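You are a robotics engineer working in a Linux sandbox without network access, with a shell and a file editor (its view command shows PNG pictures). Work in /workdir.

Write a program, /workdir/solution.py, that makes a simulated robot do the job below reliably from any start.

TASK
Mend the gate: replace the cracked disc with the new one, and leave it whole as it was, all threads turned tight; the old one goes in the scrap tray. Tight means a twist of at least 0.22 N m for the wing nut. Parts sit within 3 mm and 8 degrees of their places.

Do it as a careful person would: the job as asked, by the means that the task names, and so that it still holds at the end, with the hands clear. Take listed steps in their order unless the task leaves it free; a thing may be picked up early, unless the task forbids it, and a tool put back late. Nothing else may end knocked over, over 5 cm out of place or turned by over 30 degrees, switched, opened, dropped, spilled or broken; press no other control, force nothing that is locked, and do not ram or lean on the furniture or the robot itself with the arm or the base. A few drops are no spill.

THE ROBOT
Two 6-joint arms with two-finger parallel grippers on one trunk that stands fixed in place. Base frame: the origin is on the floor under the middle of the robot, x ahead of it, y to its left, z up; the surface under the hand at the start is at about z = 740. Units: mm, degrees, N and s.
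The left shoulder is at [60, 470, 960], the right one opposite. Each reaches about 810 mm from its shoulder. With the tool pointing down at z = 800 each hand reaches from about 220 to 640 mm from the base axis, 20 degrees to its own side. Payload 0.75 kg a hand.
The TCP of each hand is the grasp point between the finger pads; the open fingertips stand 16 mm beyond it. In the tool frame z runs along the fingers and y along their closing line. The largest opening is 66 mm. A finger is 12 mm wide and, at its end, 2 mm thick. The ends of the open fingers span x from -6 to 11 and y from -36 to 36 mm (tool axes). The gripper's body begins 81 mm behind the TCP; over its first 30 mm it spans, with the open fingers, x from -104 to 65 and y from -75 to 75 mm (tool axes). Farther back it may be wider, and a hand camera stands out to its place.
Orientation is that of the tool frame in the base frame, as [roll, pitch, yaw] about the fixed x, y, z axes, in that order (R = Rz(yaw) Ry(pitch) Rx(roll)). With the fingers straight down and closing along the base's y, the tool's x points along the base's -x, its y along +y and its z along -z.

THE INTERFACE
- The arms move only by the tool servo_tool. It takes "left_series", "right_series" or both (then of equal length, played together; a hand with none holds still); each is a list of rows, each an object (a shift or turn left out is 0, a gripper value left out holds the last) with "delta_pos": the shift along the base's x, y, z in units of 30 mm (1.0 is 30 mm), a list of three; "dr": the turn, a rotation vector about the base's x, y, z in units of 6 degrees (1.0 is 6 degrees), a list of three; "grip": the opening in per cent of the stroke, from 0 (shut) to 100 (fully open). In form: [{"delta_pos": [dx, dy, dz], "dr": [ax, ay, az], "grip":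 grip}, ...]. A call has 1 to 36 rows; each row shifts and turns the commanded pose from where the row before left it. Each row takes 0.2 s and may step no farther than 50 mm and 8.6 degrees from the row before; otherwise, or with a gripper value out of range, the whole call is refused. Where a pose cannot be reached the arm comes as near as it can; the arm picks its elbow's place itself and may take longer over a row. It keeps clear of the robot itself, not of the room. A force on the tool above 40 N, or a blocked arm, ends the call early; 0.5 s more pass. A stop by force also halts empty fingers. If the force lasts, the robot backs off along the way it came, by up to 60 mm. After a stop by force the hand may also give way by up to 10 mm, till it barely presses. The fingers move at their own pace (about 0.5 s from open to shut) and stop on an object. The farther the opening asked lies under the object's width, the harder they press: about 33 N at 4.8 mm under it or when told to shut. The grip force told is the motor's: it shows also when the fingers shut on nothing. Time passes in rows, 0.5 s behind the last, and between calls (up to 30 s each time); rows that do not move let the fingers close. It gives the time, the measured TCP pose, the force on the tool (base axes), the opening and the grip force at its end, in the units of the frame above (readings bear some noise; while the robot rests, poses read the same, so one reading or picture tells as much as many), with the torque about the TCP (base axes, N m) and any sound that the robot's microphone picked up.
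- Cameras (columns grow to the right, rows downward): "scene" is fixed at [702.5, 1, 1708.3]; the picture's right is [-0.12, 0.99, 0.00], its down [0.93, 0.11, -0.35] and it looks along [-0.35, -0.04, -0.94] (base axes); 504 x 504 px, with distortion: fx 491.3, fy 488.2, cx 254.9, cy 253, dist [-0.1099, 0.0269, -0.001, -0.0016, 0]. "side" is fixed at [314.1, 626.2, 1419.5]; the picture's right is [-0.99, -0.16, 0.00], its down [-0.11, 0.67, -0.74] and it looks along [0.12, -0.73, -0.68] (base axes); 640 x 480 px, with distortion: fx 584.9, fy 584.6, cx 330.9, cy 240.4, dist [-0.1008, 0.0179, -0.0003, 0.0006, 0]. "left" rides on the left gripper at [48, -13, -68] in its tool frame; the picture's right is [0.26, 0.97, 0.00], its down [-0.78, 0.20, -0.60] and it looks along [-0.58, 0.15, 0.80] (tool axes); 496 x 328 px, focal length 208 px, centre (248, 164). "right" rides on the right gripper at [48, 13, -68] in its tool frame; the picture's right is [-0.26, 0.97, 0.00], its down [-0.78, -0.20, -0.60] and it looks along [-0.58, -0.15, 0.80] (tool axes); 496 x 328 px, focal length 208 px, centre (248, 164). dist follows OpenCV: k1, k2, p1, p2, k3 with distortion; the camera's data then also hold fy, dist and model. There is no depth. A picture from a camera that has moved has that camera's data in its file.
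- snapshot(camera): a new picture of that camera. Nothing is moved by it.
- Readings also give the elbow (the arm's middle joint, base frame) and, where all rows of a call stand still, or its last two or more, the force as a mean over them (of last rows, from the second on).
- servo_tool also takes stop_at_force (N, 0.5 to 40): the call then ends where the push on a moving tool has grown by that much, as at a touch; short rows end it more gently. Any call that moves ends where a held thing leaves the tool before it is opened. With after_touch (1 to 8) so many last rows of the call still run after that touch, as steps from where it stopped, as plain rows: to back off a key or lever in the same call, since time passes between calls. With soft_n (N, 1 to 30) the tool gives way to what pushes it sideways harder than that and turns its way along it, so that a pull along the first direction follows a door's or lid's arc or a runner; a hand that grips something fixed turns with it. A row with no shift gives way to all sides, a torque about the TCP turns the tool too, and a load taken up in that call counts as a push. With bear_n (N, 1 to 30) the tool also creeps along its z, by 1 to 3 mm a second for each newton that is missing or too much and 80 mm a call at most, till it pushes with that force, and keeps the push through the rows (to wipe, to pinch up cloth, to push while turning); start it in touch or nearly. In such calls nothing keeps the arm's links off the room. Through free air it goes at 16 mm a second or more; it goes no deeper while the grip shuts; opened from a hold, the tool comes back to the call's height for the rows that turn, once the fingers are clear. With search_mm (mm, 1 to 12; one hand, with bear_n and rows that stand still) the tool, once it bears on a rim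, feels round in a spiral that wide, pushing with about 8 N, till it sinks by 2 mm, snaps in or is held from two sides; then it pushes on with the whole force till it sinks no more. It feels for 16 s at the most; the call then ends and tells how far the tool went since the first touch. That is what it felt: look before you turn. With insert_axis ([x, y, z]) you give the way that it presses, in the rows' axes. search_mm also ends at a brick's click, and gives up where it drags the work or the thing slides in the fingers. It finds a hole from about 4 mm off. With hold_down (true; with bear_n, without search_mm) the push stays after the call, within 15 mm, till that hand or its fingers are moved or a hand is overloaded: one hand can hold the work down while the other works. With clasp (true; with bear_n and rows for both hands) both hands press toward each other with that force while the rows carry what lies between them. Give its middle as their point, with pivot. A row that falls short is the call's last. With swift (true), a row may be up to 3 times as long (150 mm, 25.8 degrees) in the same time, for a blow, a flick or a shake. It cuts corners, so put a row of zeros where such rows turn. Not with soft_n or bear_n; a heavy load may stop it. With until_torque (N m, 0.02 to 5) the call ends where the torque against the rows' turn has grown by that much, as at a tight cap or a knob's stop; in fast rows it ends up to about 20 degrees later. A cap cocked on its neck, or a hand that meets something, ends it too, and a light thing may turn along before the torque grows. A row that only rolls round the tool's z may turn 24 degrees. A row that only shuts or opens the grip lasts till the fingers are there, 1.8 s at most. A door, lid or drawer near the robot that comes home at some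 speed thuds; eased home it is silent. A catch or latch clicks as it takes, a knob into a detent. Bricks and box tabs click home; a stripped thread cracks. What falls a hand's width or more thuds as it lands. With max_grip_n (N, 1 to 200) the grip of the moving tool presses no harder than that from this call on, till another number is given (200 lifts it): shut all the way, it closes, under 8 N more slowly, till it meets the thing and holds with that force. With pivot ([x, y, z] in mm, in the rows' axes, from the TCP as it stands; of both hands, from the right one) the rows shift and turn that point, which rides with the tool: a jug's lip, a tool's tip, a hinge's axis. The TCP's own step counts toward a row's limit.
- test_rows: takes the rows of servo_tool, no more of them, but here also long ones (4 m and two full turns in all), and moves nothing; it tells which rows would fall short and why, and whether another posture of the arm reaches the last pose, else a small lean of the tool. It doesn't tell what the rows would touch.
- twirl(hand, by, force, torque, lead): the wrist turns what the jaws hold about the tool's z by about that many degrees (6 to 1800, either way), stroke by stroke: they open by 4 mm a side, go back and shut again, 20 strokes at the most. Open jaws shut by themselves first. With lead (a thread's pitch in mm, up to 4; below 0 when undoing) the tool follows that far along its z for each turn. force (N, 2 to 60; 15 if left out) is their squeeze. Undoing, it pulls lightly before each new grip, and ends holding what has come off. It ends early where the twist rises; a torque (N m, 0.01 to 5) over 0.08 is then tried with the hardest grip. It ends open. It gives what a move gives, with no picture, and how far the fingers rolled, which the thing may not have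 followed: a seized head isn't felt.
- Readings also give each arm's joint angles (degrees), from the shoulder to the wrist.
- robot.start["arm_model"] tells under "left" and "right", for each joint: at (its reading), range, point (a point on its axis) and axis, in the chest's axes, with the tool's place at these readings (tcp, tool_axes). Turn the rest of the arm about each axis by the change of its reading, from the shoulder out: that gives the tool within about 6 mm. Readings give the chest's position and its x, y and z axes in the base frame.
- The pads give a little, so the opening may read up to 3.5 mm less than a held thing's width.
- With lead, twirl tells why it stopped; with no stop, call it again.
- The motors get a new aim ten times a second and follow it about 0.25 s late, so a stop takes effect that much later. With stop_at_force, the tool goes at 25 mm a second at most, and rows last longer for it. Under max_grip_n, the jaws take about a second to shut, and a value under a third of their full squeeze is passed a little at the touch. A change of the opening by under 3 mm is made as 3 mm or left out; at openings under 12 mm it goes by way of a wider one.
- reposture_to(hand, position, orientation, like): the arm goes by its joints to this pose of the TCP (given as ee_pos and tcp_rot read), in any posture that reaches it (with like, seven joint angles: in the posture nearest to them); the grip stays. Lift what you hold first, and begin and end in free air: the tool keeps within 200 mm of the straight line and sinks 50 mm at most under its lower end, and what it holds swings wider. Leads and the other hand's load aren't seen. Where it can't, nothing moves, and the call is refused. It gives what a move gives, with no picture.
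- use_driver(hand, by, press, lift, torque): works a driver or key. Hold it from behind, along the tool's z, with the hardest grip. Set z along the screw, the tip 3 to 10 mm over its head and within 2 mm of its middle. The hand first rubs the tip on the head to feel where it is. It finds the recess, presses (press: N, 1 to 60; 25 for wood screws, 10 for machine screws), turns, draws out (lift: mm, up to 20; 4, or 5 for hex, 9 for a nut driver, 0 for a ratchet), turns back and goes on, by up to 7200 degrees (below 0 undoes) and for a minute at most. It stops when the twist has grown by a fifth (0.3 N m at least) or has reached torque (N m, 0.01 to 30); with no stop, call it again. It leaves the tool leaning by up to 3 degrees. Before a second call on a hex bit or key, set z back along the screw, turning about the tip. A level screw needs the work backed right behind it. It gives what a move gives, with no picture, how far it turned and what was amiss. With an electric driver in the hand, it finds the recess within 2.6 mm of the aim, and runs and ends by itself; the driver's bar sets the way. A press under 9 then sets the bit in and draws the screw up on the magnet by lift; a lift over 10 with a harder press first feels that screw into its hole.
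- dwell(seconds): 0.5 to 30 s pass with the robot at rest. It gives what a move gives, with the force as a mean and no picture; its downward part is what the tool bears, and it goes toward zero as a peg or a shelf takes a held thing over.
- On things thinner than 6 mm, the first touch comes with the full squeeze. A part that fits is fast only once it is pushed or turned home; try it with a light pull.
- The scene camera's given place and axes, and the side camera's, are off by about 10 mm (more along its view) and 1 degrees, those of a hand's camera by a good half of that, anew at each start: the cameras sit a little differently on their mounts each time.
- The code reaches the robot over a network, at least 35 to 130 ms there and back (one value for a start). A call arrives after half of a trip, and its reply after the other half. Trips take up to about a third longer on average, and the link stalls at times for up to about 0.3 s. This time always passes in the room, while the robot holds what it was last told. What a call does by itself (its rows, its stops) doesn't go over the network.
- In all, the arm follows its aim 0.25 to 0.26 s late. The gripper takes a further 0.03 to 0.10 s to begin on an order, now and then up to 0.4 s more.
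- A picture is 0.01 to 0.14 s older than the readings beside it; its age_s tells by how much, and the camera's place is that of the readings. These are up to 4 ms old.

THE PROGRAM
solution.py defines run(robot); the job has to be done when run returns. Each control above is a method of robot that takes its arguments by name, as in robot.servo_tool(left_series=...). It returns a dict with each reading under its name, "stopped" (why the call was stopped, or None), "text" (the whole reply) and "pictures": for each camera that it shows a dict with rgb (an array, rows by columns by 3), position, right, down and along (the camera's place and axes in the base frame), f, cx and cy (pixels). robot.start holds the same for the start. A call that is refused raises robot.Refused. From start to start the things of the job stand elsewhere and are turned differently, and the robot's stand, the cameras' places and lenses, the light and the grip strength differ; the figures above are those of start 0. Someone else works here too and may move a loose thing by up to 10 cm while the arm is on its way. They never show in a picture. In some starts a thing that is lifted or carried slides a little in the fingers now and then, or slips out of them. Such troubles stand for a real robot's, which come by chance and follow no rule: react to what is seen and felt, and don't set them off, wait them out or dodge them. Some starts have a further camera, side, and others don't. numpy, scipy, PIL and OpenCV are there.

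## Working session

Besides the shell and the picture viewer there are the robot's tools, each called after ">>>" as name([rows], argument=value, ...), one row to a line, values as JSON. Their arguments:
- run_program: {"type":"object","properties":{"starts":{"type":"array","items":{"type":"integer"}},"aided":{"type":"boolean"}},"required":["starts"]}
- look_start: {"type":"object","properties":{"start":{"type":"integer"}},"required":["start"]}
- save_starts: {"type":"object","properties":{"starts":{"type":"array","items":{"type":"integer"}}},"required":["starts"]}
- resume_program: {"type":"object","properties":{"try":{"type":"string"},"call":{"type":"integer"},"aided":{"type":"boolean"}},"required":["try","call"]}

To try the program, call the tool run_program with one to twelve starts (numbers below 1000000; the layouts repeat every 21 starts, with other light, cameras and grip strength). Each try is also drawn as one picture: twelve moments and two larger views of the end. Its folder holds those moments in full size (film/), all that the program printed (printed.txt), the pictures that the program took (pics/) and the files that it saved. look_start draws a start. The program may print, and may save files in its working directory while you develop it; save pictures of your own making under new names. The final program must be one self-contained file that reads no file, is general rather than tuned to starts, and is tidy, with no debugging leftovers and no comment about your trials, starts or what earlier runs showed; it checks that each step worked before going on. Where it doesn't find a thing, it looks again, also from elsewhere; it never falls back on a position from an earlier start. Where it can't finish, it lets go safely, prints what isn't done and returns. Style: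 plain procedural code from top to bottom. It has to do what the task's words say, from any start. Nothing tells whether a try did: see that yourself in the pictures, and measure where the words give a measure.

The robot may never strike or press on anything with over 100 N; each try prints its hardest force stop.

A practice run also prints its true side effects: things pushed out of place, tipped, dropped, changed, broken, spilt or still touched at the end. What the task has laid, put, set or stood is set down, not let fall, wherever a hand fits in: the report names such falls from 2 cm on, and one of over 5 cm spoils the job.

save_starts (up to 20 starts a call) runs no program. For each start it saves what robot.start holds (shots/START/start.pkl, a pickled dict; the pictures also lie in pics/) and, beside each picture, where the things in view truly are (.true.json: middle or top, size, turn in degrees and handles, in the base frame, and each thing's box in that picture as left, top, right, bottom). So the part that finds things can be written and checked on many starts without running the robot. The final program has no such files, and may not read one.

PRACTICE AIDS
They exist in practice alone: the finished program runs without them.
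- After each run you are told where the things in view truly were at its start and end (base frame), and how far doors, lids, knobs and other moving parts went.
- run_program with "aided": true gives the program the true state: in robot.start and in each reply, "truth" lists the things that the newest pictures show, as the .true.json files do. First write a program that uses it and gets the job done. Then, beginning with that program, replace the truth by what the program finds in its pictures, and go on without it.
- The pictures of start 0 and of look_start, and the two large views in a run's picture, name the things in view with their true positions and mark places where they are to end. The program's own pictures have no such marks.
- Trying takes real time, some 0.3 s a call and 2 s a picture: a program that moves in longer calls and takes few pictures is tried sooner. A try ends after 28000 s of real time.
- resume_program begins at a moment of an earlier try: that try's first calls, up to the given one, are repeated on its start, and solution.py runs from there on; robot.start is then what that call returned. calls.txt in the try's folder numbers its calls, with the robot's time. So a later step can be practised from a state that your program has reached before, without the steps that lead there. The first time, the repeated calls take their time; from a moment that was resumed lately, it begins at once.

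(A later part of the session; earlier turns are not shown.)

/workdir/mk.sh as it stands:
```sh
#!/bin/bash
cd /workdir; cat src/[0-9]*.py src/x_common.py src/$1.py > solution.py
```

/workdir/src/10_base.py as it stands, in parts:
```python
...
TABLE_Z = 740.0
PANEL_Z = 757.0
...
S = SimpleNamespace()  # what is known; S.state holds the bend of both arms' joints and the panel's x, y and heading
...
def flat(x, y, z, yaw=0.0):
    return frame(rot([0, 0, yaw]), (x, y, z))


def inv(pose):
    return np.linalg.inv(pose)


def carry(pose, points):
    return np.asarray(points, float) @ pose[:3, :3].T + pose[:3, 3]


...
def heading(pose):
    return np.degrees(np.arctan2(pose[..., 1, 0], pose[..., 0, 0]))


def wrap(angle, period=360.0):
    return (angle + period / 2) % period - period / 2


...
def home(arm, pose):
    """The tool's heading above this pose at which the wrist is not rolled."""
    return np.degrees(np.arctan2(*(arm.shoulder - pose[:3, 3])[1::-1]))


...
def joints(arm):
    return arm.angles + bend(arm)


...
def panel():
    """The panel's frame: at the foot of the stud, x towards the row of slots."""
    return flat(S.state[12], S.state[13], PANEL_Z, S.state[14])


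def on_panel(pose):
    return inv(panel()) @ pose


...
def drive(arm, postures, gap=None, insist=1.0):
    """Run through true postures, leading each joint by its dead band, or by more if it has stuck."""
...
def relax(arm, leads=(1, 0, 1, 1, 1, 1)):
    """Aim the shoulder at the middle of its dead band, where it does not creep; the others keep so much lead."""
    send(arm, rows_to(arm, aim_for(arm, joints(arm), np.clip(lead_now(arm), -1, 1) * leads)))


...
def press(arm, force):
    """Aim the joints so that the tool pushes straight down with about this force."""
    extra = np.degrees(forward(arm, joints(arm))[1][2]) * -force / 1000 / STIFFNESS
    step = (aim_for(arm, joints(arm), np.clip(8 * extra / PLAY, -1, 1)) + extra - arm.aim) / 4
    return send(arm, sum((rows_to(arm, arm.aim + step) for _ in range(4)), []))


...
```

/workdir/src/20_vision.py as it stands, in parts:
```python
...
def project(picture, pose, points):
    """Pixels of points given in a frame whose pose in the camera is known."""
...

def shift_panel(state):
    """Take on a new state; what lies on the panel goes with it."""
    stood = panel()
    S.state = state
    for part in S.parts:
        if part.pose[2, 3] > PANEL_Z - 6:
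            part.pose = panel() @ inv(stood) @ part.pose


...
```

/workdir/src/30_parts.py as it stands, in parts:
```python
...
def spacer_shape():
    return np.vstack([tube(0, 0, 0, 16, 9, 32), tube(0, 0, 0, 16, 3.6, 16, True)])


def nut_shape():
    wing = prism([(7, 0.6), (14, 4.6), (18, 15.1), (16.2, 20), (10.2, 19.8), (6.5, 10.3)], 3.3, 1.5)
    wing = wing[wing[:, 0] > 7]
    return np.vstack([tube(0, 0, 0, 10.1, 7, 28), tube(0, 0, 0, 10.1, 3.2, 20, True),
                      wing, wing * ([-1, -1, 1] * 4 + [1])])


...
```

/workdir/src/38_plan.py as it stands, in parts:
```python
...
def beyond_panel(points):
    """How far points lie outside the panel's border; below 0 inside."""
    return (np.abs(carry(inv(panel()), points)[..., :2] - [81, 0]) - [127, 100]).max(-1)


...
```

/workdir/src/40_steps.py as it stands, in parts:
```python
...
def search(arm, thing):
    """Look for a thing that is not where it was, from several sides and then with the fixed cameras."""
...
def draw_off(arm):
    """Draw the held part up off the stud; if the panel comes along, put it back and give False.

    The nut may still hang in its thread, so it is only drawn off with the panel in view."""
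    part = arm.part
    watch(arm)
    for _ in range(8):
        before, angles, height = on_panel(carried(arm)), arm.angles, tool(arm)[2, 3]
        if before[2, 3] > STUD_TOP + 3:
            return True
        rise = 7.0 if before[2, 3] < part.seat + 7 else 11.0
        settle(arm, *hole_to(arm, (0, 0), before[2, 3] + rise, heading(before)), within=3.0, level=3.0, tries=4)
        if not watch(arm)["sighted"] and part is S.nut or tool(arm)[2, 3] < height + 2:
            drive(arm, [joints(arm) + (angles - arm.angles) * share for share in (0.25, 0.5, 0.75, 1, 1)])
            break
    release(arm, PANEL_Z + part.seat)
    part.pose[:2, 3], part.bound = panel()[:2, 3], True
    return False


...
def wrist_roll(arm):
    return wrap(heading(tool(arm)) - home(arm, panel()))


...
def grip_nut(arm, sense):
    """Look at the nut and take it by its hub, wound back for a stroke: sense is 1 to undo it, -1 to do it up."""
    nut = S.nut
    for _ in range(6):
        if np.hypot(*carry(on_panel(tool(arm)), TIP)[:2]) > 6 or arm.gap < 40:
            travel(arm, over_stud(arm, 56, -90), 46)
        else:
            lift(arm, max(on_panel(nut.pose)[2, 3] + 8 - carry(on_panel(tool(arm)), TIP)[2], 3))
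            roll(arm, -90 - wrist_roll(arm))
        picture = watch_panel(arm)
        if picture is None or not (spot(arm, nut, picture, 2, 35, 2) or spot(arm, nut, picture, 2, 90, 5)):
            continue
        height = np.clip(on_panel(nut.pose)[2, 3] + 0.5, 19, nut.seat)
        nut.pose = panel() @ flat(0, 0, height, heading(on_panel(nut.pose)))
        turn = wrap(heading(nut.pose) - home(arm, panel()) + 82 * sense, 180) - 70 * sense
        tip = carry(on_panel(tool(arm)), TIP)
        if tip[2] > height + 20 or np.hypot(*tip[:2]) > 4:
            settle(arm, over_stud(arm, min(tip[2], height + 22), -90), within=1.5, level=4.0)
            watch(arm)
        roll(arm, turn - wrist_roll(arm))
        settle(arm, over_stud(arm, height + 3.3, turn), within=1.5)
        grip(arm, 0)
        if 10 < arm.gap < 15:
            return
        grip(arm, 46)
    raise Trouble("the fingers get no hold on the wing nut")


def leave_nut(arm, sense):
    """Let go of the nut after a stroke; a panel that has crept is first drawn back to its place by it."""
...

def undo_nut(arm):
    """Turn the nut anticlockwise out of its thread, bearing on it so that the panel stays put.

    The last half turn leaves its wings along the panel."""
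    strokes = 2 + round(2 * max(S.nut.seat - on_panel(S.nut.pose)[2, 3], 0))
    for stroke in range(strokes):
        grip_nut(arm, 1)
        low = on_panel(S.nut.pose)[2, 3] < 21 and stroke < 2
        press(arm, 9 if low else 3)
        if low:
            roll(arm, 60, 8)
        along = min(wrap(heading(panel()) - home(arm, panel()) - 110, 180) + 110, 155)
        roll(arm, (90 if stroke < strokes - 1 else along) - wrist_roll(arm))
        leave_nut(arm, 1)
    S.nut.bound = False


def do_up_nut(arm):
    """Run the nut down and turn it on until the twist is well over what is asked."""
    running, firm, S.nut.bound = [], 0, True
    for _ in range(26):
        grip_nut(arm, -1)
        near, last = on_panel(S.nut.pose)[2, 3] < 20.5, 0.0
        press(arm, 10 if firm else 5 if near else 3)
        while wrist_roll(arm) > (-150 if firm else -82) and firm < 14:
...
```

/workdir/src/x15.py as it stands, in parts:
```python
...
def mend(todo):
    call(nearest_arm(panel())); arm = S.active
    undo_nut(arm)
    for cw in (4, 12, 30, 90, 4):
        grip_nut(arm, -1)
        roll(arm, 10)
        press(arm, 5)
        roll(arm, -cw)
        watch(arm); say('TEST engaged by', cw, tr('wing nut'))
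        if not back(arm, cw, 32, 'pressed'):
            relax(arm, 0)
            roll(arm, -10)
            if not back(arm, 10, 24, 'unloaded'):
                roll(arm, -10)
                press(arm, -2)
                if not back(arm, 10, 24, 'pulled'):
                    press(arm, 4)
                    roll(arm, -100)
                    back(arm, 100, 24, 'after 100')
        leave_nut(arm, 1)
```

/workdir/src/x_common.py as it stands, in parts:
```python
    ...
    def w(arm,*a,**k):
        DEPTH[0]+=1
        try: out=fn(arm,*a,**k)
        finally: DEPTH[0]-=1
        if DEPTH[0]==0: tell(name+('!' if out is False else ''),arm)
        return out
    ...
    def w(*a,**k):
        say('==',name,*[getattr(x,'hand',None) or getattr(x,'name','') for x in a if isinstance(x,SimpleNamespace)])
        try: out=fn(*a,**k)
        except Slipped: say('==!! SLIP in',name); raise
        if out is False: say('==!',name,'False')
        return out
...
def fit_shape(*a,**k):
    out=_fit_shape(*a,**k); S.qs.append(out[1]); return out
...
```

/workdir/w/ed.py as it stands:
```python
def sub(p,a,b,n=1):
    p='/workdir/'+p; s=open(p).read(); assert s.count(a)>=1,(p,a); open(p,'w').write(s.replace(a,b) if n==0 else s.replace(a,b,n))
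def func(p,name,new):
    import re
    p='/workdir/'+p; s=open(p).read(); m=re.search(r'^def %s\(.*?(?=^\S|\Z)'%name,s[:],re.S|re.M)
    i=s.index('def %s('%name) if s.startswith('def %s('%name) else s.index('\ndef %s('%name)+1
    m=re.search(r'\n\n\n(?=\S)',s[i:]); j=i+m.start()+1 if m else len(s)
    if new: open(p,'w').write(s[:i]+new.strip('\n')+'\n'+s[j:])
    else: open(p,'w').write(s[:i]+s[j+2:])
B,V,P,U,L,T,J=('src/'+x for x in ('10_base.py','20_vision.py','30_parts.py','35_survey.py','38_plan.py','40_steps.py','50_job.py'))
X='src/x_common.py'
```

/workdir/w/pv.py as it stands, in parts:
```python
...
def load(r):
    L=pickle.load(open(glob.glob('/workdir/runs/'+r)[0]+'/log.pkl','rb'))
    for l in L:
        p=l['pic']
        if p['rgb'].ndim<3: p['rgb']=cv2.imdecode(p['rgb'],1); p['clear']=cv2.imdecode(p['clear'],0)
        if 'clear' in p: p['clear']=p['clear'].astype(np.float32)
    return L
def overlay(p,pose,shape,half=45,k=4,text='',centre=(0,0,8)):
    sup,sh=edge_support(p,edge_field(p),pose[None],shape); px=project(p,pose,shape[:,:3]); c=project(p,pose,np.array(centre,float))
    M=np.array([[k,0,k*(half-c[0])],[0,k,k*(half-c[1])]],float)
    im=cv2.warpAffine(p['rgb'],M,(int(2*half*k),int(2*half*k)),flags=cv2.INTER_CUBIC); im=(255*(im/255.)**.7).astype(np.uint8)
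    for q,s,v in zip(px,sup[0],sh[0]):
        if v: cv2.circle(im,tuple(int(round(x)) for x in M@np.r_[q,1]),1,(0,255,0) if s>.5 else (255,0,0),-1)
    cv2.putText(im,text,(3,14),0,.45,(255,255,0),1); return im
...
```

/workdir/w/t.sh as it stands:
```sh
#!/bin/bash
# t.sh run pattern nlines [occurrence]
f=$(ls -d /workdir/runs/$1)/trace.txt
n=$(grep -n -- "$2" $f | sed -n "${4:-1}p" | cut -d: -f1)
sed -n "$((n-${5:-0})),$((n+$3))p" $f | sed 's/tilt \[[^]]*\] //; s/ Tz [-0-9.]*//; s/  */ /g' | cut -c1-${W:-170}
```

>>> run_program(starts=[45,43], aided=true)

```text
start 45: the program ran to its end; ended at 317 s after 280 calls; force stops 0; side effects: none; picture: runs/035_start45/film.png
truly, at the start (base frame, mm): nuc end panel middle [441.0, -35.0, 763.0], turned -78.0 degrees; new disc middle [525.0, 226.0, 749.0], turned -111.0 degrees; spacer middle [424.0, 45.0, 768.0], turned -78.0 degrees; wing nut middle [424.0, 45.0, 786.0], turned -78.0 degrees; cracked disc middle [424.0, 45.0, 766.0], turned -78.0 degrees; scrap top [425.0, -295.0, 744.0], turned -90.0 degrees; scrap tray middle [425.0, -295.0, 755.0], turned -90.0 degrees
truly, at the end (base frame, mm): nuc end panel middle [429.0, -16.0, 763.0], turned -76.0 degrees; new disc middle [525.0, 226.0, 749.0], turned -111.0 degrees; spacer middle [409.0, 62.0, 768.0], turned -78.0 degrees; wing nut middle [409.0, 63.0, 792.0], turned 124.0 degrees; cracked disc middle [410.0, 63.0, 766.0], turned -75.0 degrees; scrap top [425.0, -295.0, 744.0], turned -90.0 degrees; honey section middle [320.0, -665.0, 794.0], turned -88.0 degrees; honey section middle [408.0, -669.0, 794.0], turned -91.0 degrees; honey section middle [496.0, -665.0, 794.0], turned -89.0 degrees; scrap tray middle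 [425.0, -295.0, 755.0], turned -90.0 degrees; honey section middle [584.0, -669.0, 794.0], turned -92.0 degrees
Not done: the cracked disc is not in the tray; the gate is not closed and tight; the new disc is not fitted
survey=1 find_panel=1 [-0.3 -0.2 -0.2 -0.3]

start 43: the program ran to its end; ended at 346 s after 301 calls; force stops 0; side effects: none; picture: runs/035_start43/film.png
truly, at the start (base frame, mm): nuc end panel middle [364.0, -39.0, 763.0], turned -89.0 degrees; new disc middle [534.0, 87.0, 749.0], turned -24.0 degrees; spacer middle [363.0, 42.0, 768.0], turned -89.0 degrees; wing nut middle [363.0, 42.0, 786.0], turned -89.0 degrees; cracked disc middle [363.0, 42.0, 766.0], turned -89.0 degrees; scrap top [425.0, -295.0, 744.0], turned -90.0 degrees; scrap tray middle [425.0, -295.0, 755.0], turned -90.0 degrees; entrance gate leaflet middle [747.0, -77.0, 873.0], turned -79.0 degrees
truly, at the end (base frame, mm): nuc end panel middle [311.0, 124.0, 763.0], turned 122.0 degrees; new disc middle [534.0, 87.0, 749.0], turned -24.0 degrees; spacer middle [355.0, 56.0, 768.0], turned 125.0 degrees; wing nut middle [354.0, 56.0, 792.0], turned 118.0 degrees; cracked disc middle [355.0, 56.0, 766.0], turned 122.0 degrees; scrap top [425.0, -295.0, 744.0], turned -90.0 degrees; honey section middle [320.0, -665.0, 794.0], turned -88.0 degrees; honey section middle [408.0, -669.0, 794.0], turned -91.0 degrees; honey section middle [496.0, -665.0, 794.0], turned -89.0 degrees; scrap tray middle [425.0, -295.0, 755.0], turned -90.0 degrees; honey section middle [584.0, -669.0, 794.0], turned -92.0 degrees
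Not done: the cracked disc is not in the tray; the gate is not closed and tight; the new disc is not fitted
survey=2 find_panel=2 >>>=2 [-0.4 -0.2 -0.4 -0.1]
```

```bash
cd /workdir && for r in runs/035_*; do echo $r; grep -h "TEST\|>>>" $r/trace.txt | cut -c1-200; done
```

```text
runs/035_start43
TEST engaged by 4 T -0 -0 25 y-8 t0
TEST pressed [-0.8 -1.0 -0.5 -1.1 -0.9 -0.5 -0.1 -0.2 -0.6] Fz 12.1 T -0 -0 25 y27 t0 TW 358 -27 740 y-88 t0
TEST engaged by 12 T -0 -0 25 y30 t0
   >>>  None | left hand out of reach, approached as far as the arm can: row 1 (row 1: joint 6 at its end (1 is at the shoulder); short by 1.0 mm and 4.0 degrees)
   >>>  None | left hand out of reach, approached as far as the arm can: row 1 (row 1: joint 6 at its end (1 is at the shoulder); short by 1.0 mm and 4.0 degrees)
TEST pressed [-0.6 -0.4 -0.7 -0.7 -0.7 -0.7 0.2 -0.4 -0.5 1.2] Fz 1.0 T 1 -0 24 y-142 t0 TW 313 122 740 y122 t0
TEST engaged by 30 T 1 -0 24 y-153 t0
TEST pressed [-0.7 -0.8 -0.7 -0.5 -1.0 -0.8 -0.8 -0.3 -0.7 -0.3] Fz 11.3 T 1 -0 24 y-92 t0 TW 313 122 740 y122 t0
TEST engaged by 90 T -0 0 24 y-169 t0
TEST pressed [-0.5 -0.3 -0.4 -0.6 -0.5 -0.7 -0.1 -0.5 -0.5 -0.2] Fz 14.3 T 1 -0 25 y-48 t0 TW 312 123 740 y122 t0
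TEST engaged by 4 T -1 -1 25 y-40 t0
TEST pressed [0.2 -0.5 -0.3 -0.5 -0.3 -0.4 -0.2 -0.4 -0.1] Fz 14.8 T -1 -1 25 y-4 t0 TW 311 124 740 y122 t0
runs/035_start45
TEST engaged by 4 T -0 1 25 y-9 t0
TEST pressed [0.0 -0.4 -0.2 -0.4 0.0 0.1 -0.5 -0.7 -0.7] Fz 16.2 T -0 1 25 y26 t0 TW 434 -21 740 y-76 t0
TEST engaged by 12 T -0 1 25 y27 t0
TEST pressed [-0.4 -0.6 -0.5 -0.9 -0.4 -0.7 -1.0 -0.2 -0.1 -0.6] Fz 15.9 T 1 0 25 y70 t0 TW 433 -21 740 y-76 t0
TEST engaged by 30 T -0 1 25 y56 t0
TEST pressed [-0.8 -0.5 -0.7 -0.3 -0.8 0.0 -0.7 -0.7 -0.6 -0.8] Fz 14.1 T 1 0 25 y117 t0 TW 432 -20 740 y-76 t0
TEST engaged by 90 T -0 -0 25 y34 t0
TEST pressed [-0.7 -0.5 -0.6 -0.9 0.0 -0.2 -0.5 0.1 -0.8 -0.8] Fz 14.5 T -0 -0 25 y154 t0 TW 431 -18 740 y-76 t0
TEST engaged by 4 T -0 -0 25 y164 t0
TEST pressed [-0.3 -0.7 0.2 -0.3 -0.1 -0.3 -0.2 -0.2 -0.3] Fz 9.5 T -0 -0 25 y-160 t0 TW 429 -16 740 y-76 t0
```

```bash
cd /workdir && sed -n '160,203p' runs/034_start45/calls.txt | cut -c1-150 | awk 'NR<12 || NR>20'; grep -l "resume\|servo_tool" src/x*.py; python - <<'EOF'
import pickle
print(open('/workdir/src/x11.py').read()[:900])
EOF
```

```text
160 196.7 s servo_tool
161 196.8 s snapshot
162 197.9 s servo_tool
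163 199.2 s servo_tool
164 200.2 s servo_tool
165 201.6 s servo_tool
166 204.4 s servo_tool
167 205.2 s servo_tool
168 206.2 s servo_tool
169 207.9 s servo_tool
170 214.7 s servo_tool
180 224.2 s snapshot
181 225.4 s servo_tool
182 225.5 s snapshot
183 227.0 s servo_tool
184 227.1 s snapshot
185 229.3 s servo_tool
186 230.3 s servo_tool
187 232.5 s servo_tool
188 233.4 s servo_tool
189 235.6 s servo_tool
190 236.4 s servo_tool
191 236.5 s snapshot
192 238.4 s servo_tool
193 238.5 s snapshot
194 239.8 s servo_tool
195 242.0 s servo_tool
196 242.8 s servo_tool
197 243.8 s servo_tool
198 245.0 s servo_tool
199 246.4 s servo_tool
200 248.2 s servo_tool
201 249.0 s servo_tool
202 250.0 s servo_tool
203 250.8 s servo_tool
src/x13.py
src/x3.py
src/x4.py
def ext(cam,tag=''):
    try: r=S.robot.snapshot(camera=cam)
    except S.robot.Refused: return
    LOG.append(dict(tag=tag,pic=dict(r['pictures'][cam]),truth=truths(r)))
    return truths(r)
def experiment(robot):
    d=robot.start; S.robot=robot; S.reply=d; S.parts=[]
    S.arms=[make_arm(h,d) for h in HANDS]; S.state=np.zeros(15)
    for a in S.arms:
        a.mount,n=find_mount(a,d['pictures'][a.hand]); swing_to(a,upright(330,a.side*480,1000,180))
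    T=ext('scene','scene'); L,R=S.arms
    c=T['scrap tray']['centre']
    for z in (900,830):
        move(R,upright(c[0]-20,c[1],z,home(R,flat(*c))-60),gap=28); look(R)
    c=np.array(T['new disc']['centre']); w=(c-L.shoulder)[:2]; r=np.linalg.norm(w); c[:2]=L.shoulder[:2]+w*min(1,570/r)
    move(L,upright(c[0],c[1],880,home(L,flat(*c))+150*(-1)**int(c[0])),gap=28); look(L)
```

```bash
cd /workdir && cat > solution.py <<'EOF'
import numpy as np
def run(robot):
    def T():
        t={x['name']:x for x in robot.snapshot(camera='left')['truth']}
        n,p=t['wing nut'],t['nuc end panel']
        return 'nut %.0f z %s panel %.0f'%((n['yaw']-p['yaw']+180)%360-180,n['foot_top_z'][0],p['yaw'])
    def roll(by):
        n=int(abs(by)/20)+1
        return robot.servo_tool(left_series=[{'dr':[0,0,by/n/6]}]*n)
    print(T())
    for cw in (0,8,20,45,100):
        if cw: roll(-cw-done); print('cw',cw,T())
        if cw>8: roll(cw-8)
        out=[]
        for k in range(8):
            r=roll(4); out.append(r['left_ft_torque'][2])
            if out[-1]<-0.25: break
        done=4*len(out)-(8 if cw else 0)
        print(cw,out,r['left_wrist_force'][2],T())
        if out[-1]>-0.25: break
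EOF
```

```text
(no output)
```

>>> resume_program(try="034_start45", call=199, aided=true)

```text
start 45: the program ran to its end; ended at 258 s after 18 calls; force stops 0; side effects: eg nut is still touched; picture: runs/036_start45/film.png
truly, at the start (base frame, mm): nuc end panel middle [441.0, -35.0, 763.0], turned -78.0 degrees; new disc middle [525.0, 226.0, 749.0], turned -111.0 degrees; spacer middle [424.0, 45.0, 768.0], turned -78.0 degrees; wing nut middle [424.0, 45.0, 786.0], turned -78.0 degrees; cracked disc middle [424.0, 45.0, 766.0], turned -78.0 degrees; scrap top [425.0, -295.0, 744.0], turned -90.0 degrees; scrap tray middle [425.0, -295.0, 755.0], turned -90.0 degrees
truly, at the end (base frame, mm): nuc end panel middle [438.0, -24.0, 763.0], turned -76.0 degrees; new disc middle [525.0, 226.0, 749.0], turned -111.0 degrees; spacer middle [418.0, 55.0, 768.0], turned -79.0 degrees; wing nut middle [418.0, 54.0, 792.0], turned -89.0 degrees; cracked disc middle [418.0, 55.0, 766.0], turned -76.0 degrees; scrap top [425.0, -295.0, 744.0], turned -90.0 degrees; honey section middle [320.0, -665.0, 794.0], turned -88.0 degrees; honey section middle [408.0, -669.0, 794.0], turned -91.0 degrees; honey section middle [496.0, -665.0, 794.0], turned -89.0 degrees; scrap tray middle [425.0, -295.0, 755.0], turned -90.0 degrees; honey section middle [584.0, -669.0, 794.0], turned -92.0 degrees; entrance gate leaflet middle [788.0, -104.0, 873.0], turned -94.0 degrees
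nut -23 z 782.0 panel -78
0 [-0.02, -0.02, -0.11, -0.24, -0.5] 10.2 nut -21 z 782.0 panel -76
cw 8 nut -45 z 782.0 panel -76
8 [-0.02, -0.04, 0.0, -0.04, -0.01, -0.08, -0.04, -0.04] 10.0 nut -13 z 782.0 panel -76
```

>>> resume_program(try="034_start45", call=181, aided=true)

```text
start 45: the program ran to its end; ended at 232 s after 10 calls; force stops 0; side effects: eg nut is still touched; picture: runs/037_start45/film.png
truly, at the start (base frame, mm): nuc end panel middle [441.0, -35.0, 763.0], turned -78.0 degrees; new disc middle [525.0, 226.0, 749.0], turned -111.0 degrees; spacer middle [424.0, 45.0, 768.0], turned -78.0 degrees; wing nut middle [424.0, 45.0, 786.0], turned -78.0 degrees; cracked disc middle [424.0, 45.0, 766.0], turned -78.0 degrees; scrap top [425.0, -295.0, 744.0], turned -90.0 degrees; scrap tray middle [425.0, -295.0, 755.0], turned -90.0 degrees
truly, at the end (base frame, mm): nuc end panel middle [480.0, -11.0, 771.0], turned -48.0 degrees; new disc middle [525.0, 226.0, 749.0], turned -111.0 degrees; spacer middle [425.0, 49.0, 779.0], turned -51.0 degrees; wing nut middle [425.0, 48.0, 803.0], turned -70.0 degrees; cracked disc middle [425.0, 49.0, 777.0], turned -48.0 degrees; scrap top [425.0, -295.0, 744.0], turned -90.0 degrees; honey section middle [320.0, -665.0, 794.0], turned -88.0 degrees; honey section middle [408.0, -669.0, 794.0], turned -91.0 degrees; honey section middle [496.0, -665.0, 794.0], turned -89.0 degrees; scrap tray middle [425.0, -295.0, 755.0], turned -90.0 degrees; honey section middle [584.0, -669.0, 794.0], turned -92.0 degrees; entrance gate leaflet middle [788.0, -104.0, 873.0], turned -94.0 degrees
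nut -24 z 782.0 panel -78
0 [-0.07, -0.09, -0.01, -0.02, -0.05, 0.0, -0.02, -0.12] -0.1 nut -22 z 791.0 panel -48
```

>>> resume_program(try="034_start45", call=166, aided=true)

```text
start 45: the program ran to its end; ended at 211 s after 10 calls; force stops 0; side effects: eg nut is still touched; picture: runs/038_start45/film.png
truly, at the start (base frame, mm): nuc end panel middle [441.0, -35.0, 763.0], turned -78.0 degrees; new disc middle [525.0, 226.0, 749.0], turned -111.0 degrees; spacer middle [424.0, 45.0, 768.0], turned -78.0 degrees; wing nut middle [424.0, 45.0, 786.0], turned -78.0 degrees; cracked disc middle [424.0, 45.0, 766.0], turned -78.0 degrees; scrap top [425.0, -295.0, 744.0], turned -90.0 degrees; scrap tray middle [425.0, -295.0, 755.0], turned -90.0 degrees
truly, at the end (base frame, mm): nuc end panel middle [438.0, -29.0, 763.0], turned -78.0 degrees; new disc middle [525.0, 226.0, 749.0], turned -111.0 degrees; spacer middle [421.0, 50.0, 768.0], turned -82.0 degrees; wing nut middle [421.0, 50.0, 792.0], turned -76.0 degrees; cracked disc middle [421.0, 50.0, 766.0], turned -79.0 degrees; scrap top [425.0, -295.0, 744.0], turned -90.0 degrees; honey section middle [320.0, -665.0, 794.0], turned -88.0 degrees; honey section middle [408.0, -669.0, 794.0], turned -91.0 degrees; honey section middle [496.0, -665.0, 794.0], turned -89.0 degrees; scrap tray middle [425.0, -295.0, 755.0], turned -90.0 degrees; honey section middle [584.0, -669.0, 794.0], turned -92.0 degrees; entrance gate leaflet middle [788.0, -104.0, 873.0], turned -94.0 degrees
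nut -22 z 782.0 panel -78
0 [-0.04, -0.04, -0.02, 0.0, -0.06, -0.08, -0.06, -0.06] 7.2 nut 2 z 782.0 panel -78
```

```bash
cd /workdir && cat > solution.py <<'EOF'
import numpy as np
def run(robot):
    def T():
        t={x['name']:x for x in robot.snapshot(camera='left')['truth']}
        n,p=t['wing nut'],t['nuc end panel']
        return 'nut %.0f panel %.0f'%((n['yaw']-p['yaw']+180)%360-180,p['yaw'])
    def roll(by):
        n=int(abs(by)/20)+1
        return robot.servo_tool(left_series=[{'dr':[0,0,by/n/6]}]*n)
    print(T()); done=0
    for cw in (0,2,5,8,11,14,18,22):
        roll(-cw-done); a=T()
        out=[]; roll(cw+4)
        for k in range(6):
            r=roll(4); out.append(r['left_ft_torque'][2])
            if out[-1]<-0.2: break
        done=4*len(out)+4
        print(cw,a,out,r['left_wrist_force'][2],T())
        if out[-1]>-0.2: break
EOF
```

```text
(no output)
```

>>> resume_program(try="034_start45", call=199, aided=true)

```text
start 45: the program ran to its end; ended at 258 s after 18 calls; force stops 0; side effects: eg nut is still touched; picture: runs/039_start45/film.png
truly, at the start (base frame, mm): nuc end panel middle [441.0, -35.0, 763.0], turned -78.0 degrees; new disc middle [525.0, 226.0, 749.0], turned -111.0 degrees; spacer middle [424.0, 45.0, 768.0], turned -78.0 degrees; wing nut middle [424.0, 45.0, 786.0], turned -78.0 degrees; cracked disc middle [424.0, 45.0, 766.0], turned -78.0 degrees; scrap top [425.0, -295.0, 744.0], turned -90.0 degrees; scrap tray middle [425.0, -295.0, 755.0], turned -90.0 degrees
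truly, at the end (base frame, mm): nuc end panel middle [437.0, -25.0, 763.0], turned -77.0 degrees; new disc middle [525.0, 226.0, 749.0], turned -111.0 degrees; spacer middle [419.0, 54.0, 768.0], turned -81.0 degrees; wing nut middle [418.0, 54.0, 792.0], turned -85.0 degrees; cracked disc middle [418.0, 54.0, 766.0], turned -78.0 degrees; scrap top [425.0, -295.0, 744.0], turned -90.0 degrees; honey section middle [320.0, -665.0, 794.0], turned -88.0 degrees; honey section middle [408.0, -669.0, 794.0], turned -91.0 degrees; honey section middle [496.0, -665.0, 794.0], turned -89.0 degrees; scrap tray middle [425.0, -295.0, 755.0], turned -90.0 degrees; honey section middle [584.0, -669.0, 794.0], turned -92.0 degrees; entrance gate leaflet middle [788.0, -104.0, 873.0], turned -94.0 degrees
nut -23 panel -78
0 nut -23 panel -78 [-0.05, -0.08, -0.34] 8.7 nut -22 panel -77
2 nut -38 panel -77 [-0.09, 0.0, -0.03, -0.06, -0.03, -0.04] 9.2 nut -8 panel -77
```

```bash
cd /workdir/w && cat > e34.py <<'EOF'
from ed import *
sub(T,'''        rise = 7.0 if before[2, 3] < part.seat + 7 else 11.0
''','''        rise, state, doubt = 7.0 if before[2, 3] < part.seat + 7 else 11.0, S.state, S.doubt.copy()
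''')
sub(T,'''            drive(arm, [joints(arm) + (angles - arm.angles) * share for share in (0.25, 0.5, 0.75, 1, 1)])
''','''            shift_panel(state)
            S.doubt = doubt
            drive(arm, [joints(arm) + (angles - arm.angles) * share for share in (0.25, 0.5, 0.75, 1, 1)])
''')
sub(T,"+ 82 * sense, 180) - 70 * sense","+ 62 * sense, 180) - 50 * sense")
func(T,'undo_nut','''
def undo_nut(arm):
    """Turn the nut anticlockwise out of its thread, bearing on it so that the panel stays put.

    At the thread's end a nut that has caught again is freed by a short turn inwards.
    The last stroke no longer bears on it and leaves its wings along the panel."""
    strokes = 2 + round(2 * max(S.nut.seat - on_panel(S.nut.pose)[2, 3], 0))
    for stroke in range(strokes):
        grip_nut(arm, 1)
        height, end = on_panel(S.nut.pose)[2, 3], 90
        low = height < 21 and stroke < 2
        press(arm, 9 if low else 3)
        if low:
            roll(arm, 60, 8)
        elif stroke >= strokes - 2 or height > 24.6:
            roll(arm, -24)
        if stroke == strokes - 1:
            roll(arm, 50)
            relax(arm, 0)
            end = min(wrap(heading(panel()) - home(arm, panel()) - 110, 180) + 110, 155)
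        roll(arm, end - wrist_roll(arm))
        leave_nut(arm, 1)
    S.nut.bound = False
''')
EOF
python e34.py; cd ..; ./mk.sh x12;  W=190 w/t.sh 034_start42 "== search" 8 1 14; grep -n FAIL runs/034_start46/trace.txt | cut -c1-150
```

```text
 391 #339 glide l [1.7 0.0 16.7] yaw -180 gap 16.8 Fz 2.1 part [0.2 0.3 11.4 0.1 0.3]
 watch 68 + (120, 127) [425.1 -29.1 -93.9] TW 425 -28 740 y-94 t0 q1.07/1.08 at [0.1 0.4 11.8 0.1 0.3] T -0 -1 11 y0 t0
 393 #341 glide l [1.5 -0.1 7.7] yaw -180 gap 16.8 Fz 9.0 part [-0.2 0.2 2.9 0.1 0.9]
 watch 69 + (106, 115) [425.2 -29.2 -93.9] TW 425 -28 740 y-94 t0 q0.84/0.84 at [-0.4 -0.1 3.6 0.0 0.9] T -0 -1 3 y0 t1
 395 #344 grip l [1.4 -1.0 8.5] yaw -180 gap 33.9 Fz 0.0 
 398 #346 lift l [2.4 0.3 35.0] yaw -180 gap 33.9 Fz -1.3 
 watch 70 + (162, 174) [424.9 -29.0 -93.9] TW 425 -28 740 y-94 t0
 spot spacer q1.27 [-0.9 -0.4 4.6 0.0 0.0] T -0 -2 3 y0 t0
== put_on wing nut
== make_trip wing nut
 plan left way 180 lean 0 cost 0.3 [-88.0 -5.9 -16.1 9.6 0.0] -> [-0.0 0.0 25.0 38.0 0.0] True
 401 #349 travel l [-84.7 -5.5 34.3] yaw -171 gap 29.6 Fz 0.3 
 watch 71 + (117, 131) [424.8 -28.5 -94.2] TW 425 -28 740 y-94 t0
 spot wing nut q0.11 FAIL [-87.5 -6.8 -16.1 9.9 0.0] T -159 -71 -17 y8 t0
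== search left wing nut
 404 #352 travel l [-101.6 -6.6 53.4] yaw 173 gap 29.6 Fz -0.8 
 watch 72 + (111, 119) [424.7 -28.3 -94.2] TW 425 -28 740 y-94 t0
 scan wing nut q0.53 None T -159 -71 -17 y8 t0
 419 #355 travel l [-104.8 -30.8 93.1] yaw -128 gap 29.6 Fz -2.1 
 watch 73 + (116, 116) [424.7 -28.5 -94.1] TW 425 -28 740 y-94 t0
 scan wing nut q0.95 None T -159 -71 -17 y8 t0
 436 #358 travel l [-98.5 20.9 93.7] yaw 113 gap 29.6 Fz -2.7 
 watch 74 + (188, 189) [424.3 -28.1 -93.9] TW 425 -28 740 y-94 t0
13:       spot wing nut q0.59 FAIL [0.0 0.0 19.0 0.0 0.0] T -0 -0 19 y0 t0
14:       spot wing nut q0.59 FAIL [0.0 0.0 19.0 0.0 0.0] T -0 -0 19 y0 t0
18:       spot wing nut q0.66 FAIL [0.0 0.0 19.0 -0.0 0.0] T -0 -0 19 y0 t0
19:       spot wing nut q0.66 FAIL [0.0 0.0 19.0 -0.0 0.0] T -0 -0 19 y0 t0
```

```bash
cd /workdir && sed -n 8,34p runs/034_start46/trace.txt | sed 's/tilt \[[^]]*\] //; s/ Tz [-0-9.]*//; s/  */ /g' | cut -c1-130; grep "spot wing" runs/034_start46/trace.txt | awk '{printf "%s ", $4}'; echo; cat w/i9.py | head -30; cat w/pv.py | head -30
```

```text
 11 #7 travel l [46.1 2.0 82.2] yaw 149 gap 29.9 Fz -2.0 
 watch 1 + (131, 131) [422.0 -14.4 -92.6] TW 425 -13 740 y-93 t0
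== undo_nut left
 14 #10 travel l [-1.5 -1.3 55.2] yaw 135 gap 46.0 Fz -2.1 
 watch 2 + (156, 161) [421.4 -13.6 -93.3] TW 425 -13 740 y-93 t0
 spot wing nut q0.59 FAIL [0.0 0.0 19.0 0.0 0.0] T -0 -0 19 y0 t0
 spot wing nut q0.59 FAIL [0.0 0.0 19.0 0.0 0.0] T -0 -0 19 y0 t0
 16 #12 lift l [-2.6 -3.3 58.3] yaw 135 gap 46.0 Fz -3.7 
 16 #13 roll l [-1.6 -2.0 61.4] yaw 135 gap 46.0 Fz -1.7 
 watch 3 + (159, 166) [421.3 -13.6 -93.3] TW 425 -13 740 y-93 t0
 spot wing nut q0.66 FAIL [0.0 0.0 19.0 -0.0 0.0] T -0 -0 19 y0 t0
 spot wing nut q0.66 FAIL [0.0 0.0 19.0 -0.0 0.0] T -0 -0 19 y0 t0
 18 #15 lift l [-2.0 -2.2 64.0] yaw 135 gap 46.0 Fz -4.1 
 19 #16 roll l [-0.9 -1.7 65.9] yaw 135 gap 46.0 Fz -1.6 
 watch 4 + (162, 167) [421.2 -13.6 -93.3] TW 425 -13 740 y-93 t0
 spot wing nut q0.78 [0.5 -0.1 17.7 -0.3 0.0] T -0 -0 19 y0 t0
 23 #20 settle l [-0.9 -0.8 38.8] yaw 136 gap 46.0 Fz -1.1 
 watch 5 + (148, 153) [421.5 -13.8 -93.3] TW 425 -13 740 y-93 t0
 24 #22 roll l [1.0 -0.9 38.5] yaw -169 gap 46.0 Fz 0.1 
 26 #23 settle l [-1.0 -1.1 22.2] yaw -168 gap 46.0 Fz -0.4 
 27 #24 grip l [-1.2 -1.0 21.2] yaw -168 gap 12.3 Fz 3.5 
 28 #25 press l [-2.4 -1.5 19.6] yaw -167 gap 12.3 Fz 14.7 
 31 #26 roll l [-1.3 -4.4 18.7] yaw -109 gap 12.1 Fz 14.7 
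 32 #27 roll l [-0.5 -4.9 18.9] yaw -45 gap 12.1 Fz 13.2 
 34 #29 grip l [0.1 -4.4 19.4] yaw -45 gap 46.0 Fz 0.3 
 35 #30 lift l [0.2 -3.8 29.6] yaw -45 gap 46.0 Fz -2.1 
 37 #31 roll l [0.6 -3.7 30.1] yaw 136 gap 46.0 Fz -0.3 
q0.59 q0.59 q0.66 q0.66 q0.78 q1.10 q1.03 q1.08 q1.02 q1.07 q1.13 q1.06 q1.21 q1.05 q1.12 q1.02 q1.04 q1.23 q1.03 q0.98 q1.13 q1.24 q1.23 q1.33 q1.29 q1.00 q0.97 q1.20 q1.16 q1.15 q1.09 q1.28 q1.23 q1.25 q1.22 q1.16 q0.99 q1.11 q1.02 q0.74 
from pv import *
L=load(sys.argv[1]); ims=[]
for n in eval(sys.argv[2]):
    l=L[n]; sh={'wing nut':nut_shape,'spacer':spacer_shape}.get(l['part'],disc_shape)()
    ims.append(overlay(l['pic'],inv(l['mount'])@l['held'],sh,half=70,k=3,text=str(n)))
cv2.imwrite('m.png',np.hstack(ims)[...,::-1])
import sys,glob,pickle,time; sys.path.insert(0,'/workdir/w'); from vis import save,tile
exec(''.join(open(f).read() for f in sorted(glob.glob('/workdir/src/[0-9]*.py'))))
np.set_printoptions(precision=2,suppress=True,linewidth=200)
def load(r):
    L=pickle.load(open(glob.glob('/workdir/runs/'+r)[0]+'/log.pkl','rb'))
    for l in L:
        p=l['pic']
        if p['rgb'].ndim<3: p['rgb']=cv2.imdecode(p['rgb'],1); p['clear']=cv2.imdecode(p['clear'],0)
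        if 'clear' in p: p['clear']=p['clear'].astype(np.float32)
    return L
def overlay(p,pose,shape,half=45,k=4,text='',centre=(0,0,8)):
    sup,sh=edge_support(p,edge_field(p),pose[None],shape); px=project(p,pose,shape[:,:3]); c=project(p,pose,np.array(centre,float))
    M=np.array([[k,0,k*(half-c[0])],[0,k,k*(half-c[1])]],float)
    im=cv2.warpAffine(p['rgb'],M,(int(2*half*k),int(2*half*k)),flags=cv2.INTER_CUBIC); im=(255*(im/255.)**.7).astype(np.uint8)
    for q,s,v in zip(px,sup[0],sh[0]):
        if v: cv2.circle(im,tuple(int(round(x)) for x in M@np.r_[q,1]),1,(0,255,0) if s>.5 else (255,0,0),-1)
    cv2.putText(im,text,(3,14),0,.45,(255,255,0),1); return im
def pz(P): return np.r_[P[:3,3],heading(P)]
```

```bash
cd /workdir/w && cat > k4.py <<'EOF'
from pv import *
L=load(sys.argv[1]); ims=[]; raw=[]
for n in eval(sys.argv[2]):
    l=L[n]; P=l['panel']@flat(0,0,19)
    ims.append(overlay(l['pic'],inv(l['cam'])@P,nut_shape(),half=45,k=4,text=str(n)))
    raw.append(overlay(l['pic'],inv(l['cam'])@P,nut_shape()[:1],half=45,k=4,text=str(n)))
cv2.imwrite('m.png',np.vstack([np.hstack(ims),np.hstack(raw)])[...,::-1])
EOF
python k4.py 034_start46 "[2,4,5]"
```

```text
(no output)
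```

View /workdir/w/m.png

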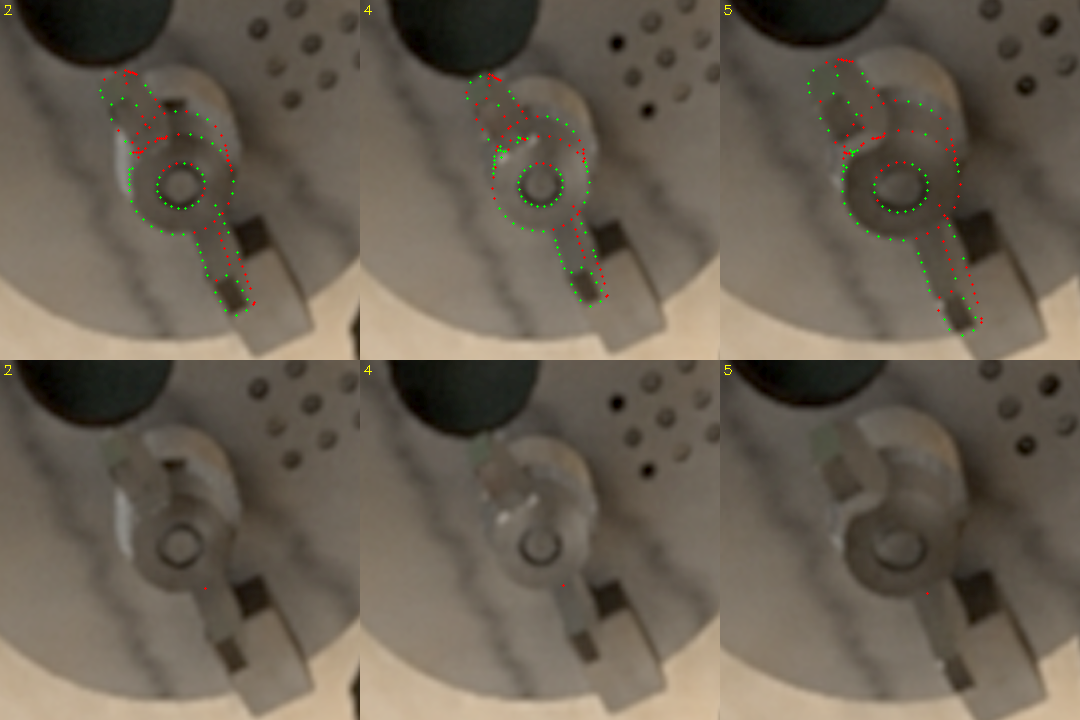

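```bash
cd /workdir && python - <<'EOF'
import re,glob,collections,numpy as np
Q=collections.defaultdict(list)
for f in sorted(glob.glob('runs/02[5-7]*/trace.txt')+glob.glob('runs/03[034]*/trace.txt')):
    ctx=''
    for l in open(f):
        if l.startswith('== '): ctx=l.split()[1]
        m=re.search(r'spot (\w+ ?\w*) q([\d.]+) (FAIL)? ?\[(.*?)\] T (\S+) (\S+)',l)
        if m:
            p=np.array(m[4].split(),float); t=np.array([m[5],m[6]],float)
            if m[3] and np.linalg.norm(p[:2]-t)>8: Q[m[1],'absent',''].append((float(m[2]),f[5:16])); continue
            Q[m[1],ctx,'stud' if np.hypot(*t)<5 else 'free'].append((float(m[2]),f[5:16]))
for k in sorted(Q):
    v=sorted(Q[k]); print(k,len(v),'med %.2f'%v[len(v)//2][0],' '.join('%.2f:%s'%(q,n[:3]+n[9:]) for q,n in (v[:4] if k[1]!='absent' else v[-4:])))
EOF
grep -h "scan" runs/034_start42/trace.txt
```

```text
('cracked disc', 'make_trip', 'free') 8 med 1.67 1.45:03447 1.50:03448 1.53:03440 1.64:02519
('cracked disc', 'make_trip', 'stud') 48 med 1.58 1.29:03442 1.35:02733 1.37:02629 1.39:03338
('cracked disc', 'set_down', 'free') 56 med 1.54 1.24:02624 1.30:02521 1.31:03448 1.32:03447
('cracked disc', 'take', 'free') 16 med 1.53 1.34:03440 1.40:03447 1.41:03440 1.42:03447
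('cracked disc', 'take', 'stud') 101 med 1.49 1.16:03442 1.21:02733 1.25:03442 1.26:02521
('new disc', 'absent', '') 12 med 0.22 0.22:03059 0.24:02520 0.25:02522 0.43:02520
('new disc', 'draw_nearer', 'free') 20 med 1.78 1.68:03038 1.70:03338 1.71:03038 1.73:03059
('new disc', 'find_panel', 'free') 7 med 1.81 1.72:03038 1.76:03338 1.76:03359 1.81:03017
('new disc', 'gate_is_whole', 'stud') 43 med 1.54 1.39:02737 1.40:02521 1.40:03446 1.41:03444
('new disc', 'line_up', 'stud') 30 med 1.49 1.25:02521 1.26:02625 1.28:0250/ 1.36:02733
('new disc', 'make_trip', 'free') 90 med 1.66 0.91:02736 1.03:02738 1.10:03017 1.12:02736
('new disc', 'set_down', 'free') 31 med 1.60 1.20:02730 1.24:03451 1.29:03449 1.30:02628
('new disc', 'slide_down', 'stud') 16 med 1.56 1.25:03446 1.39:03447 1.41:03338 1.41:03442
('new disc', 'take', 'free') 181 med 1.60 0.00:02738 0.27:02738 0.57:02738 0.71:02737
('spacer', 'line_up', 'stud') 30 med 1.43 1.20:02629 1.31:02628 1.32:02624 1.33:02521
('spacer', 'make_trip', 'free') 47 med 1.49 1.16:02629 1.19:03442 1.25:03446 1.26:02624
('spacer', 'make_trip', 'stud') 48 med 1.54 1.29:02629 1.38:02624 1.39:02735 1.39:02737
('spacer', 'set_down', 'free') 48 med 1.48 1.09:02629 1.11:02737 1.18:03446 1.22:03442
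('spacer', 'slide_down', 'stud') 16 med 1.49 1.27:03442 1.36:03338 1.37:03446 1.41:03443
('spacer', 'take', 'free') 93 med 1.41 0.79:03446 0.93:02737 0.94:02628 0.94:03446
('spacer', 'take', 'stud') 100 med 1.42 1.14:02737 1.14:03442 1.15:02521 1.20:02738
('tray', 'lay_in_tray', 'free') 39 med 0.98 0.89:02739 0.89:03038 0.90:02736 0.90:03332
('wing nut', 'absent', '') 4 med 0.47 0.11:03442 0.31:02628 0.47:03032 0.51:02630
('wing nut', 'do_up_nut', 'stud') 556 med 1.23 0.88:02626 0.90:02624 0.91:02735 0.96:02626
('wing nut', 'gate_is_whole', 'stud') 43 med 1.15 0.74:03446 0.80:02735 0.88:02739 0.91:03039
('wing nut', 'line_up', 'stud') 27 med 1.21 0.83:02629 0.95:02521 1.04:02520 1.05:02624
('wing nut', 'make_trip', 'free') 46 med 1.29 0.85:02629 0.94:02624 1.05:02519 1.09:02520
('wing nut', 'make_trip', 'stud') 56 med 1.05 0.76:02624 0.80:02626 0.82:02521 0.83:02631
('wing nut', 'set_down', 'free') 48 med 1.39 0.96:02629 1.11:02624 1.14:02737 1.16:02519
('wing nut', 'slide_down', 'stud') 16 med 1.28 0.99:03359 1.00:03446 1.08:03443 1.16:03338
('wing nut', 'survey', 'stud') 13 med 1.29 1.00:03445 1.16:03445 1.21:03445 1.24:03445
('wing nut', 'take', 'free') 93 med 1.30 0.80:02628 0.81:02737 0.92:02519 0.94:02738
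('wing nut', 'take', 'stud') 123 med 1.13 0.82:02521 0.82:02624 0.90:02738 0.91:02624
('wing nut', 'undo_nut', 'stud') 692 med 1.25 0.59:03446 0.59:03446 0.64:03445 0.66:03446
       scan wing nut q0.53 None T -159 -71 -17 y8 t0
       scan wing nut q0.95 None T -159 -71 -17 y8 t0
       scan wing nut q1.13 [-159.0 -68.2 -16.7 8.0 0.0] T -159 -71 -17 y8 t0
```

```bash
cd /workdir/w && cat > k5.py <<'EOF'
from pv import *
import multiprocessing as mp
def job(a):
    r,n=a; l=load(r)[n]; p=dict(l['pic']); cam=l['cam']; S.state=np.r_[np.zeros(12),l['panel'][:2,3],heading(l['panel'])]
    out=[]
    for name,shape,period in (('wing nut',nut_shape(),180),('spacer',spacer_shape(),0)):
        c=carry(cam,(0,0,0)); w=cam[:3,2]; mid=c+w*(750-c[2])/w[2]; res=[]
        for shift in np.mgrid[-120:121:24,-120:121:24,:1].reshape(3,-1).T:
            place=mid+shift; place=(*place[:2],PANEL_Z if beyond_panel(place)<0 else TABLE_Z)
            seen=inv(cam)@flat(*place,0)
            if seen[2,3]<30 or np.any(np.abs(project(p,seen,(0,0,0))-[248,164])>[260,176]): continue
            pose,q=fit_shape(p,seen,shape,[14.4,14.4,4,0,0,period/2],count=1200); pose=cam@pose
            d={k:np.linalg.norm((pose-v)[:2,3]) for k,v in l['poses'].items() if k!='scrap tray'}
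            res.append((q,min(d,key=d.get),min(d.values()),on_panel(pose)[:3,3]))
        true=[x[0] for x in res if x[1]==name and x[2]<4]; false=max([x for x in res if x[2]>12 and not(x[1]==name and x[2]<25)],key=lambda x:x[0])
        out.append('%s true %s false %.2f near %s %.0f at %s'%(name[:3],'%.2f'%max(true) if true else '-',false[0],false[1][:3],false[2],false[3].round(0)))
    return '%s %d h%.0f '%(r,n,l['tool'][2,3]-757-16)+' | '.join(out)
jobs=[]
for r in ['034_start%d'%k for k in range(40,52) if k!=45]+['026_start29','026_start24']:
    L=pickle.load(open('/workdir/runs/%s/log.pkl'%r,'rb'))
    c=[n for n,l in enumerate(L) if l['held'] is None and l['tool'][2,3]-773>70 and np.linalg.norm((l['poses']['wing nut']-l['panel'])[:2,3])>30 and np.linalg.norm((l['poses']['spacer']-l['panel'])[:2,3])>30]
    jobs+=[(r,n) for n in c[-2:]]
with mp.Pool(8) as P:
    for x in P.imap(job,jobs): print(x)
EOF
nproc; time OMP_NUM_THREADS=1 python k5.py
```

```text
2
034_start40 54 h150 win true 1.23 false 0.57 near win 175 at [213. 117. -21.] | spa true - false 0.37 near win 149 at [189.  44.  -4.]
034_start40 55 h80 win true 0.65 false 0.46 near win 67 at [110.  93.   4.] | spa true - false 0.44 near cra 83 at [ 189. -177.  -13.]
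034_start41 59 h146 win true - false 0.77 near spa 89 at [-21.   2.  -4.] | spa true - false 0.44 near spa 94 at [-9. -9.  4.]
034_start41 60 h82 win true - false 0.57 near spa 24 at [ 21. 108. -15.] | spa true 1.57 false 0.41 near spa 93 at [-20.  -1.  -3.]
034_start42 49 h149 win true - false 0.38 near spa 202 at [99. 92.  4.] | spa true - false 0.59 near spa 68 at [-21.  -3.  -0.]
034_start42 50 h80 win true - false 0.51 near win 81 at [-14.  16.   4.] | spa true 1.22 false 0.41 near win 70 at [-21.   1.  -2.]
034_start43 69 h150 win true - false 0.42 near cra 82 at [274. 108. -13.] | spa true - false 0.55 near new 29 at [30.  2.  4.]
034_start43 70 h80 win true - false 0.55 near new 128 at [  -6. -128.  -16.] | spa true - false 0.48 near new 28 at [29.  2. -2.]
034_start44 55 h146 win true 1.03 false 0.46 near new 34 at [ 40. -35.  -4.] | spa true 1.35 false 0.44 near new 29 at [ 43. -42.  -1.]
034_start44 56 h83 win true 1.22 false 0.51 near new 82 at [-26.  -5.  -3.] | spa true 1.34 false 0.57 near new 30 at [ 38. -38.   1.]
034_start46 52 h149 win true - false 0.47 near cra 77 at [258. 104. -21.] | spa true - false 0.29 near cra 73 at [267. 107. -19.]
034_start46 53 h78 win true 1.20 false 0.58 near win 72 at [  -2. -150.  -20.] | spa true - false 0.41 near win 59 at [  -8. -137.  -13.]
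034_start47 58 h149 win true - false 0.42 near spa 257 at [208. 193. -15.] | spa true - false 0.30 near spa 258 at [210. 191. -13.]
034_start47 59 h78 win true 1.40 false 0.52 near spa 87 at [ 57. 115. -18.] | spa true - false 0.34 near cra 198 at [185. -42.  -4.]
034_start48 55 h149 win true - false 0.44 near win 191 at [ 83. 109. -21.] | spa true - false 0.35 near spa 90 at [-3.  6. -4.]
034_start48 56 h82 win true 1.32 false 0.38 near spa 81 at [ 0. -2. -4.] | spa true - false 0.34 near win 156 at [185.  22.  -4.]
034_start49 57 h148 win true - false 0.64 near new 63 at [-35.   0. -21.] | spa true 1.26 false 0.43 near new 50 at [-12.  -9.   3.]
034_start49 58 h80 win true 1.33 false 0.63 near cra 111 at [211. -37.   4.] | spa true 1.27 false 0.45 near new 57 at [-22.  -1.  -4.]
034_start50 70 h147 win true 1.16 false 0.52 near new 29 at [29.  1.  0.] | spa true 1.46 false 0.40 near new 33 at [24. 22.  4.]
034_start50 71 h79 win true 1.27 false 0.60 near new 34 at [33.  1.  1.] | spa true - false 0.65 near new 28 at [28. -3. -0.]
034_start51 57 h147 win true 1.09 false 0.60 near win 238 at [ 33. 224. -17.] | spa true - false 0.54 near win 259 at [-21. 225. -18.]
034_start51 58 h80 win true 1.36 false 0.46 near new 66 at [-8. 10. -2.] | spa true 1.58 false 0.32 near new 50 at [-11.  -6.   4.]
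026_start29 73 h147 win true - false 0.46 near new 42 at [41. -1.  4.] | spa true - false 0.35 near new 35 at [33.  3.  4.]
026_start29 74 h81 win true 0.88 false 0.45 near new 20 at [-20.   2.   1.] | spa true - false 0.41 near new 28 at [28. -1. -4.]
026_start24 49 h150 win true - false 0.44 near win 237 at [131. 104. -13.] | spa true - false 0.67 near win 71 at [-22.  -4.   4.]
026_start24 50 h79 win true - false 0.49 near spa 23 at [ -24. -104.  -20.] | spa true 1.12 false 0.58 near win 70 at [-22.   3.   4.]
real	6m43.758s
user	13m2.213s
sys	0m10.294s
```

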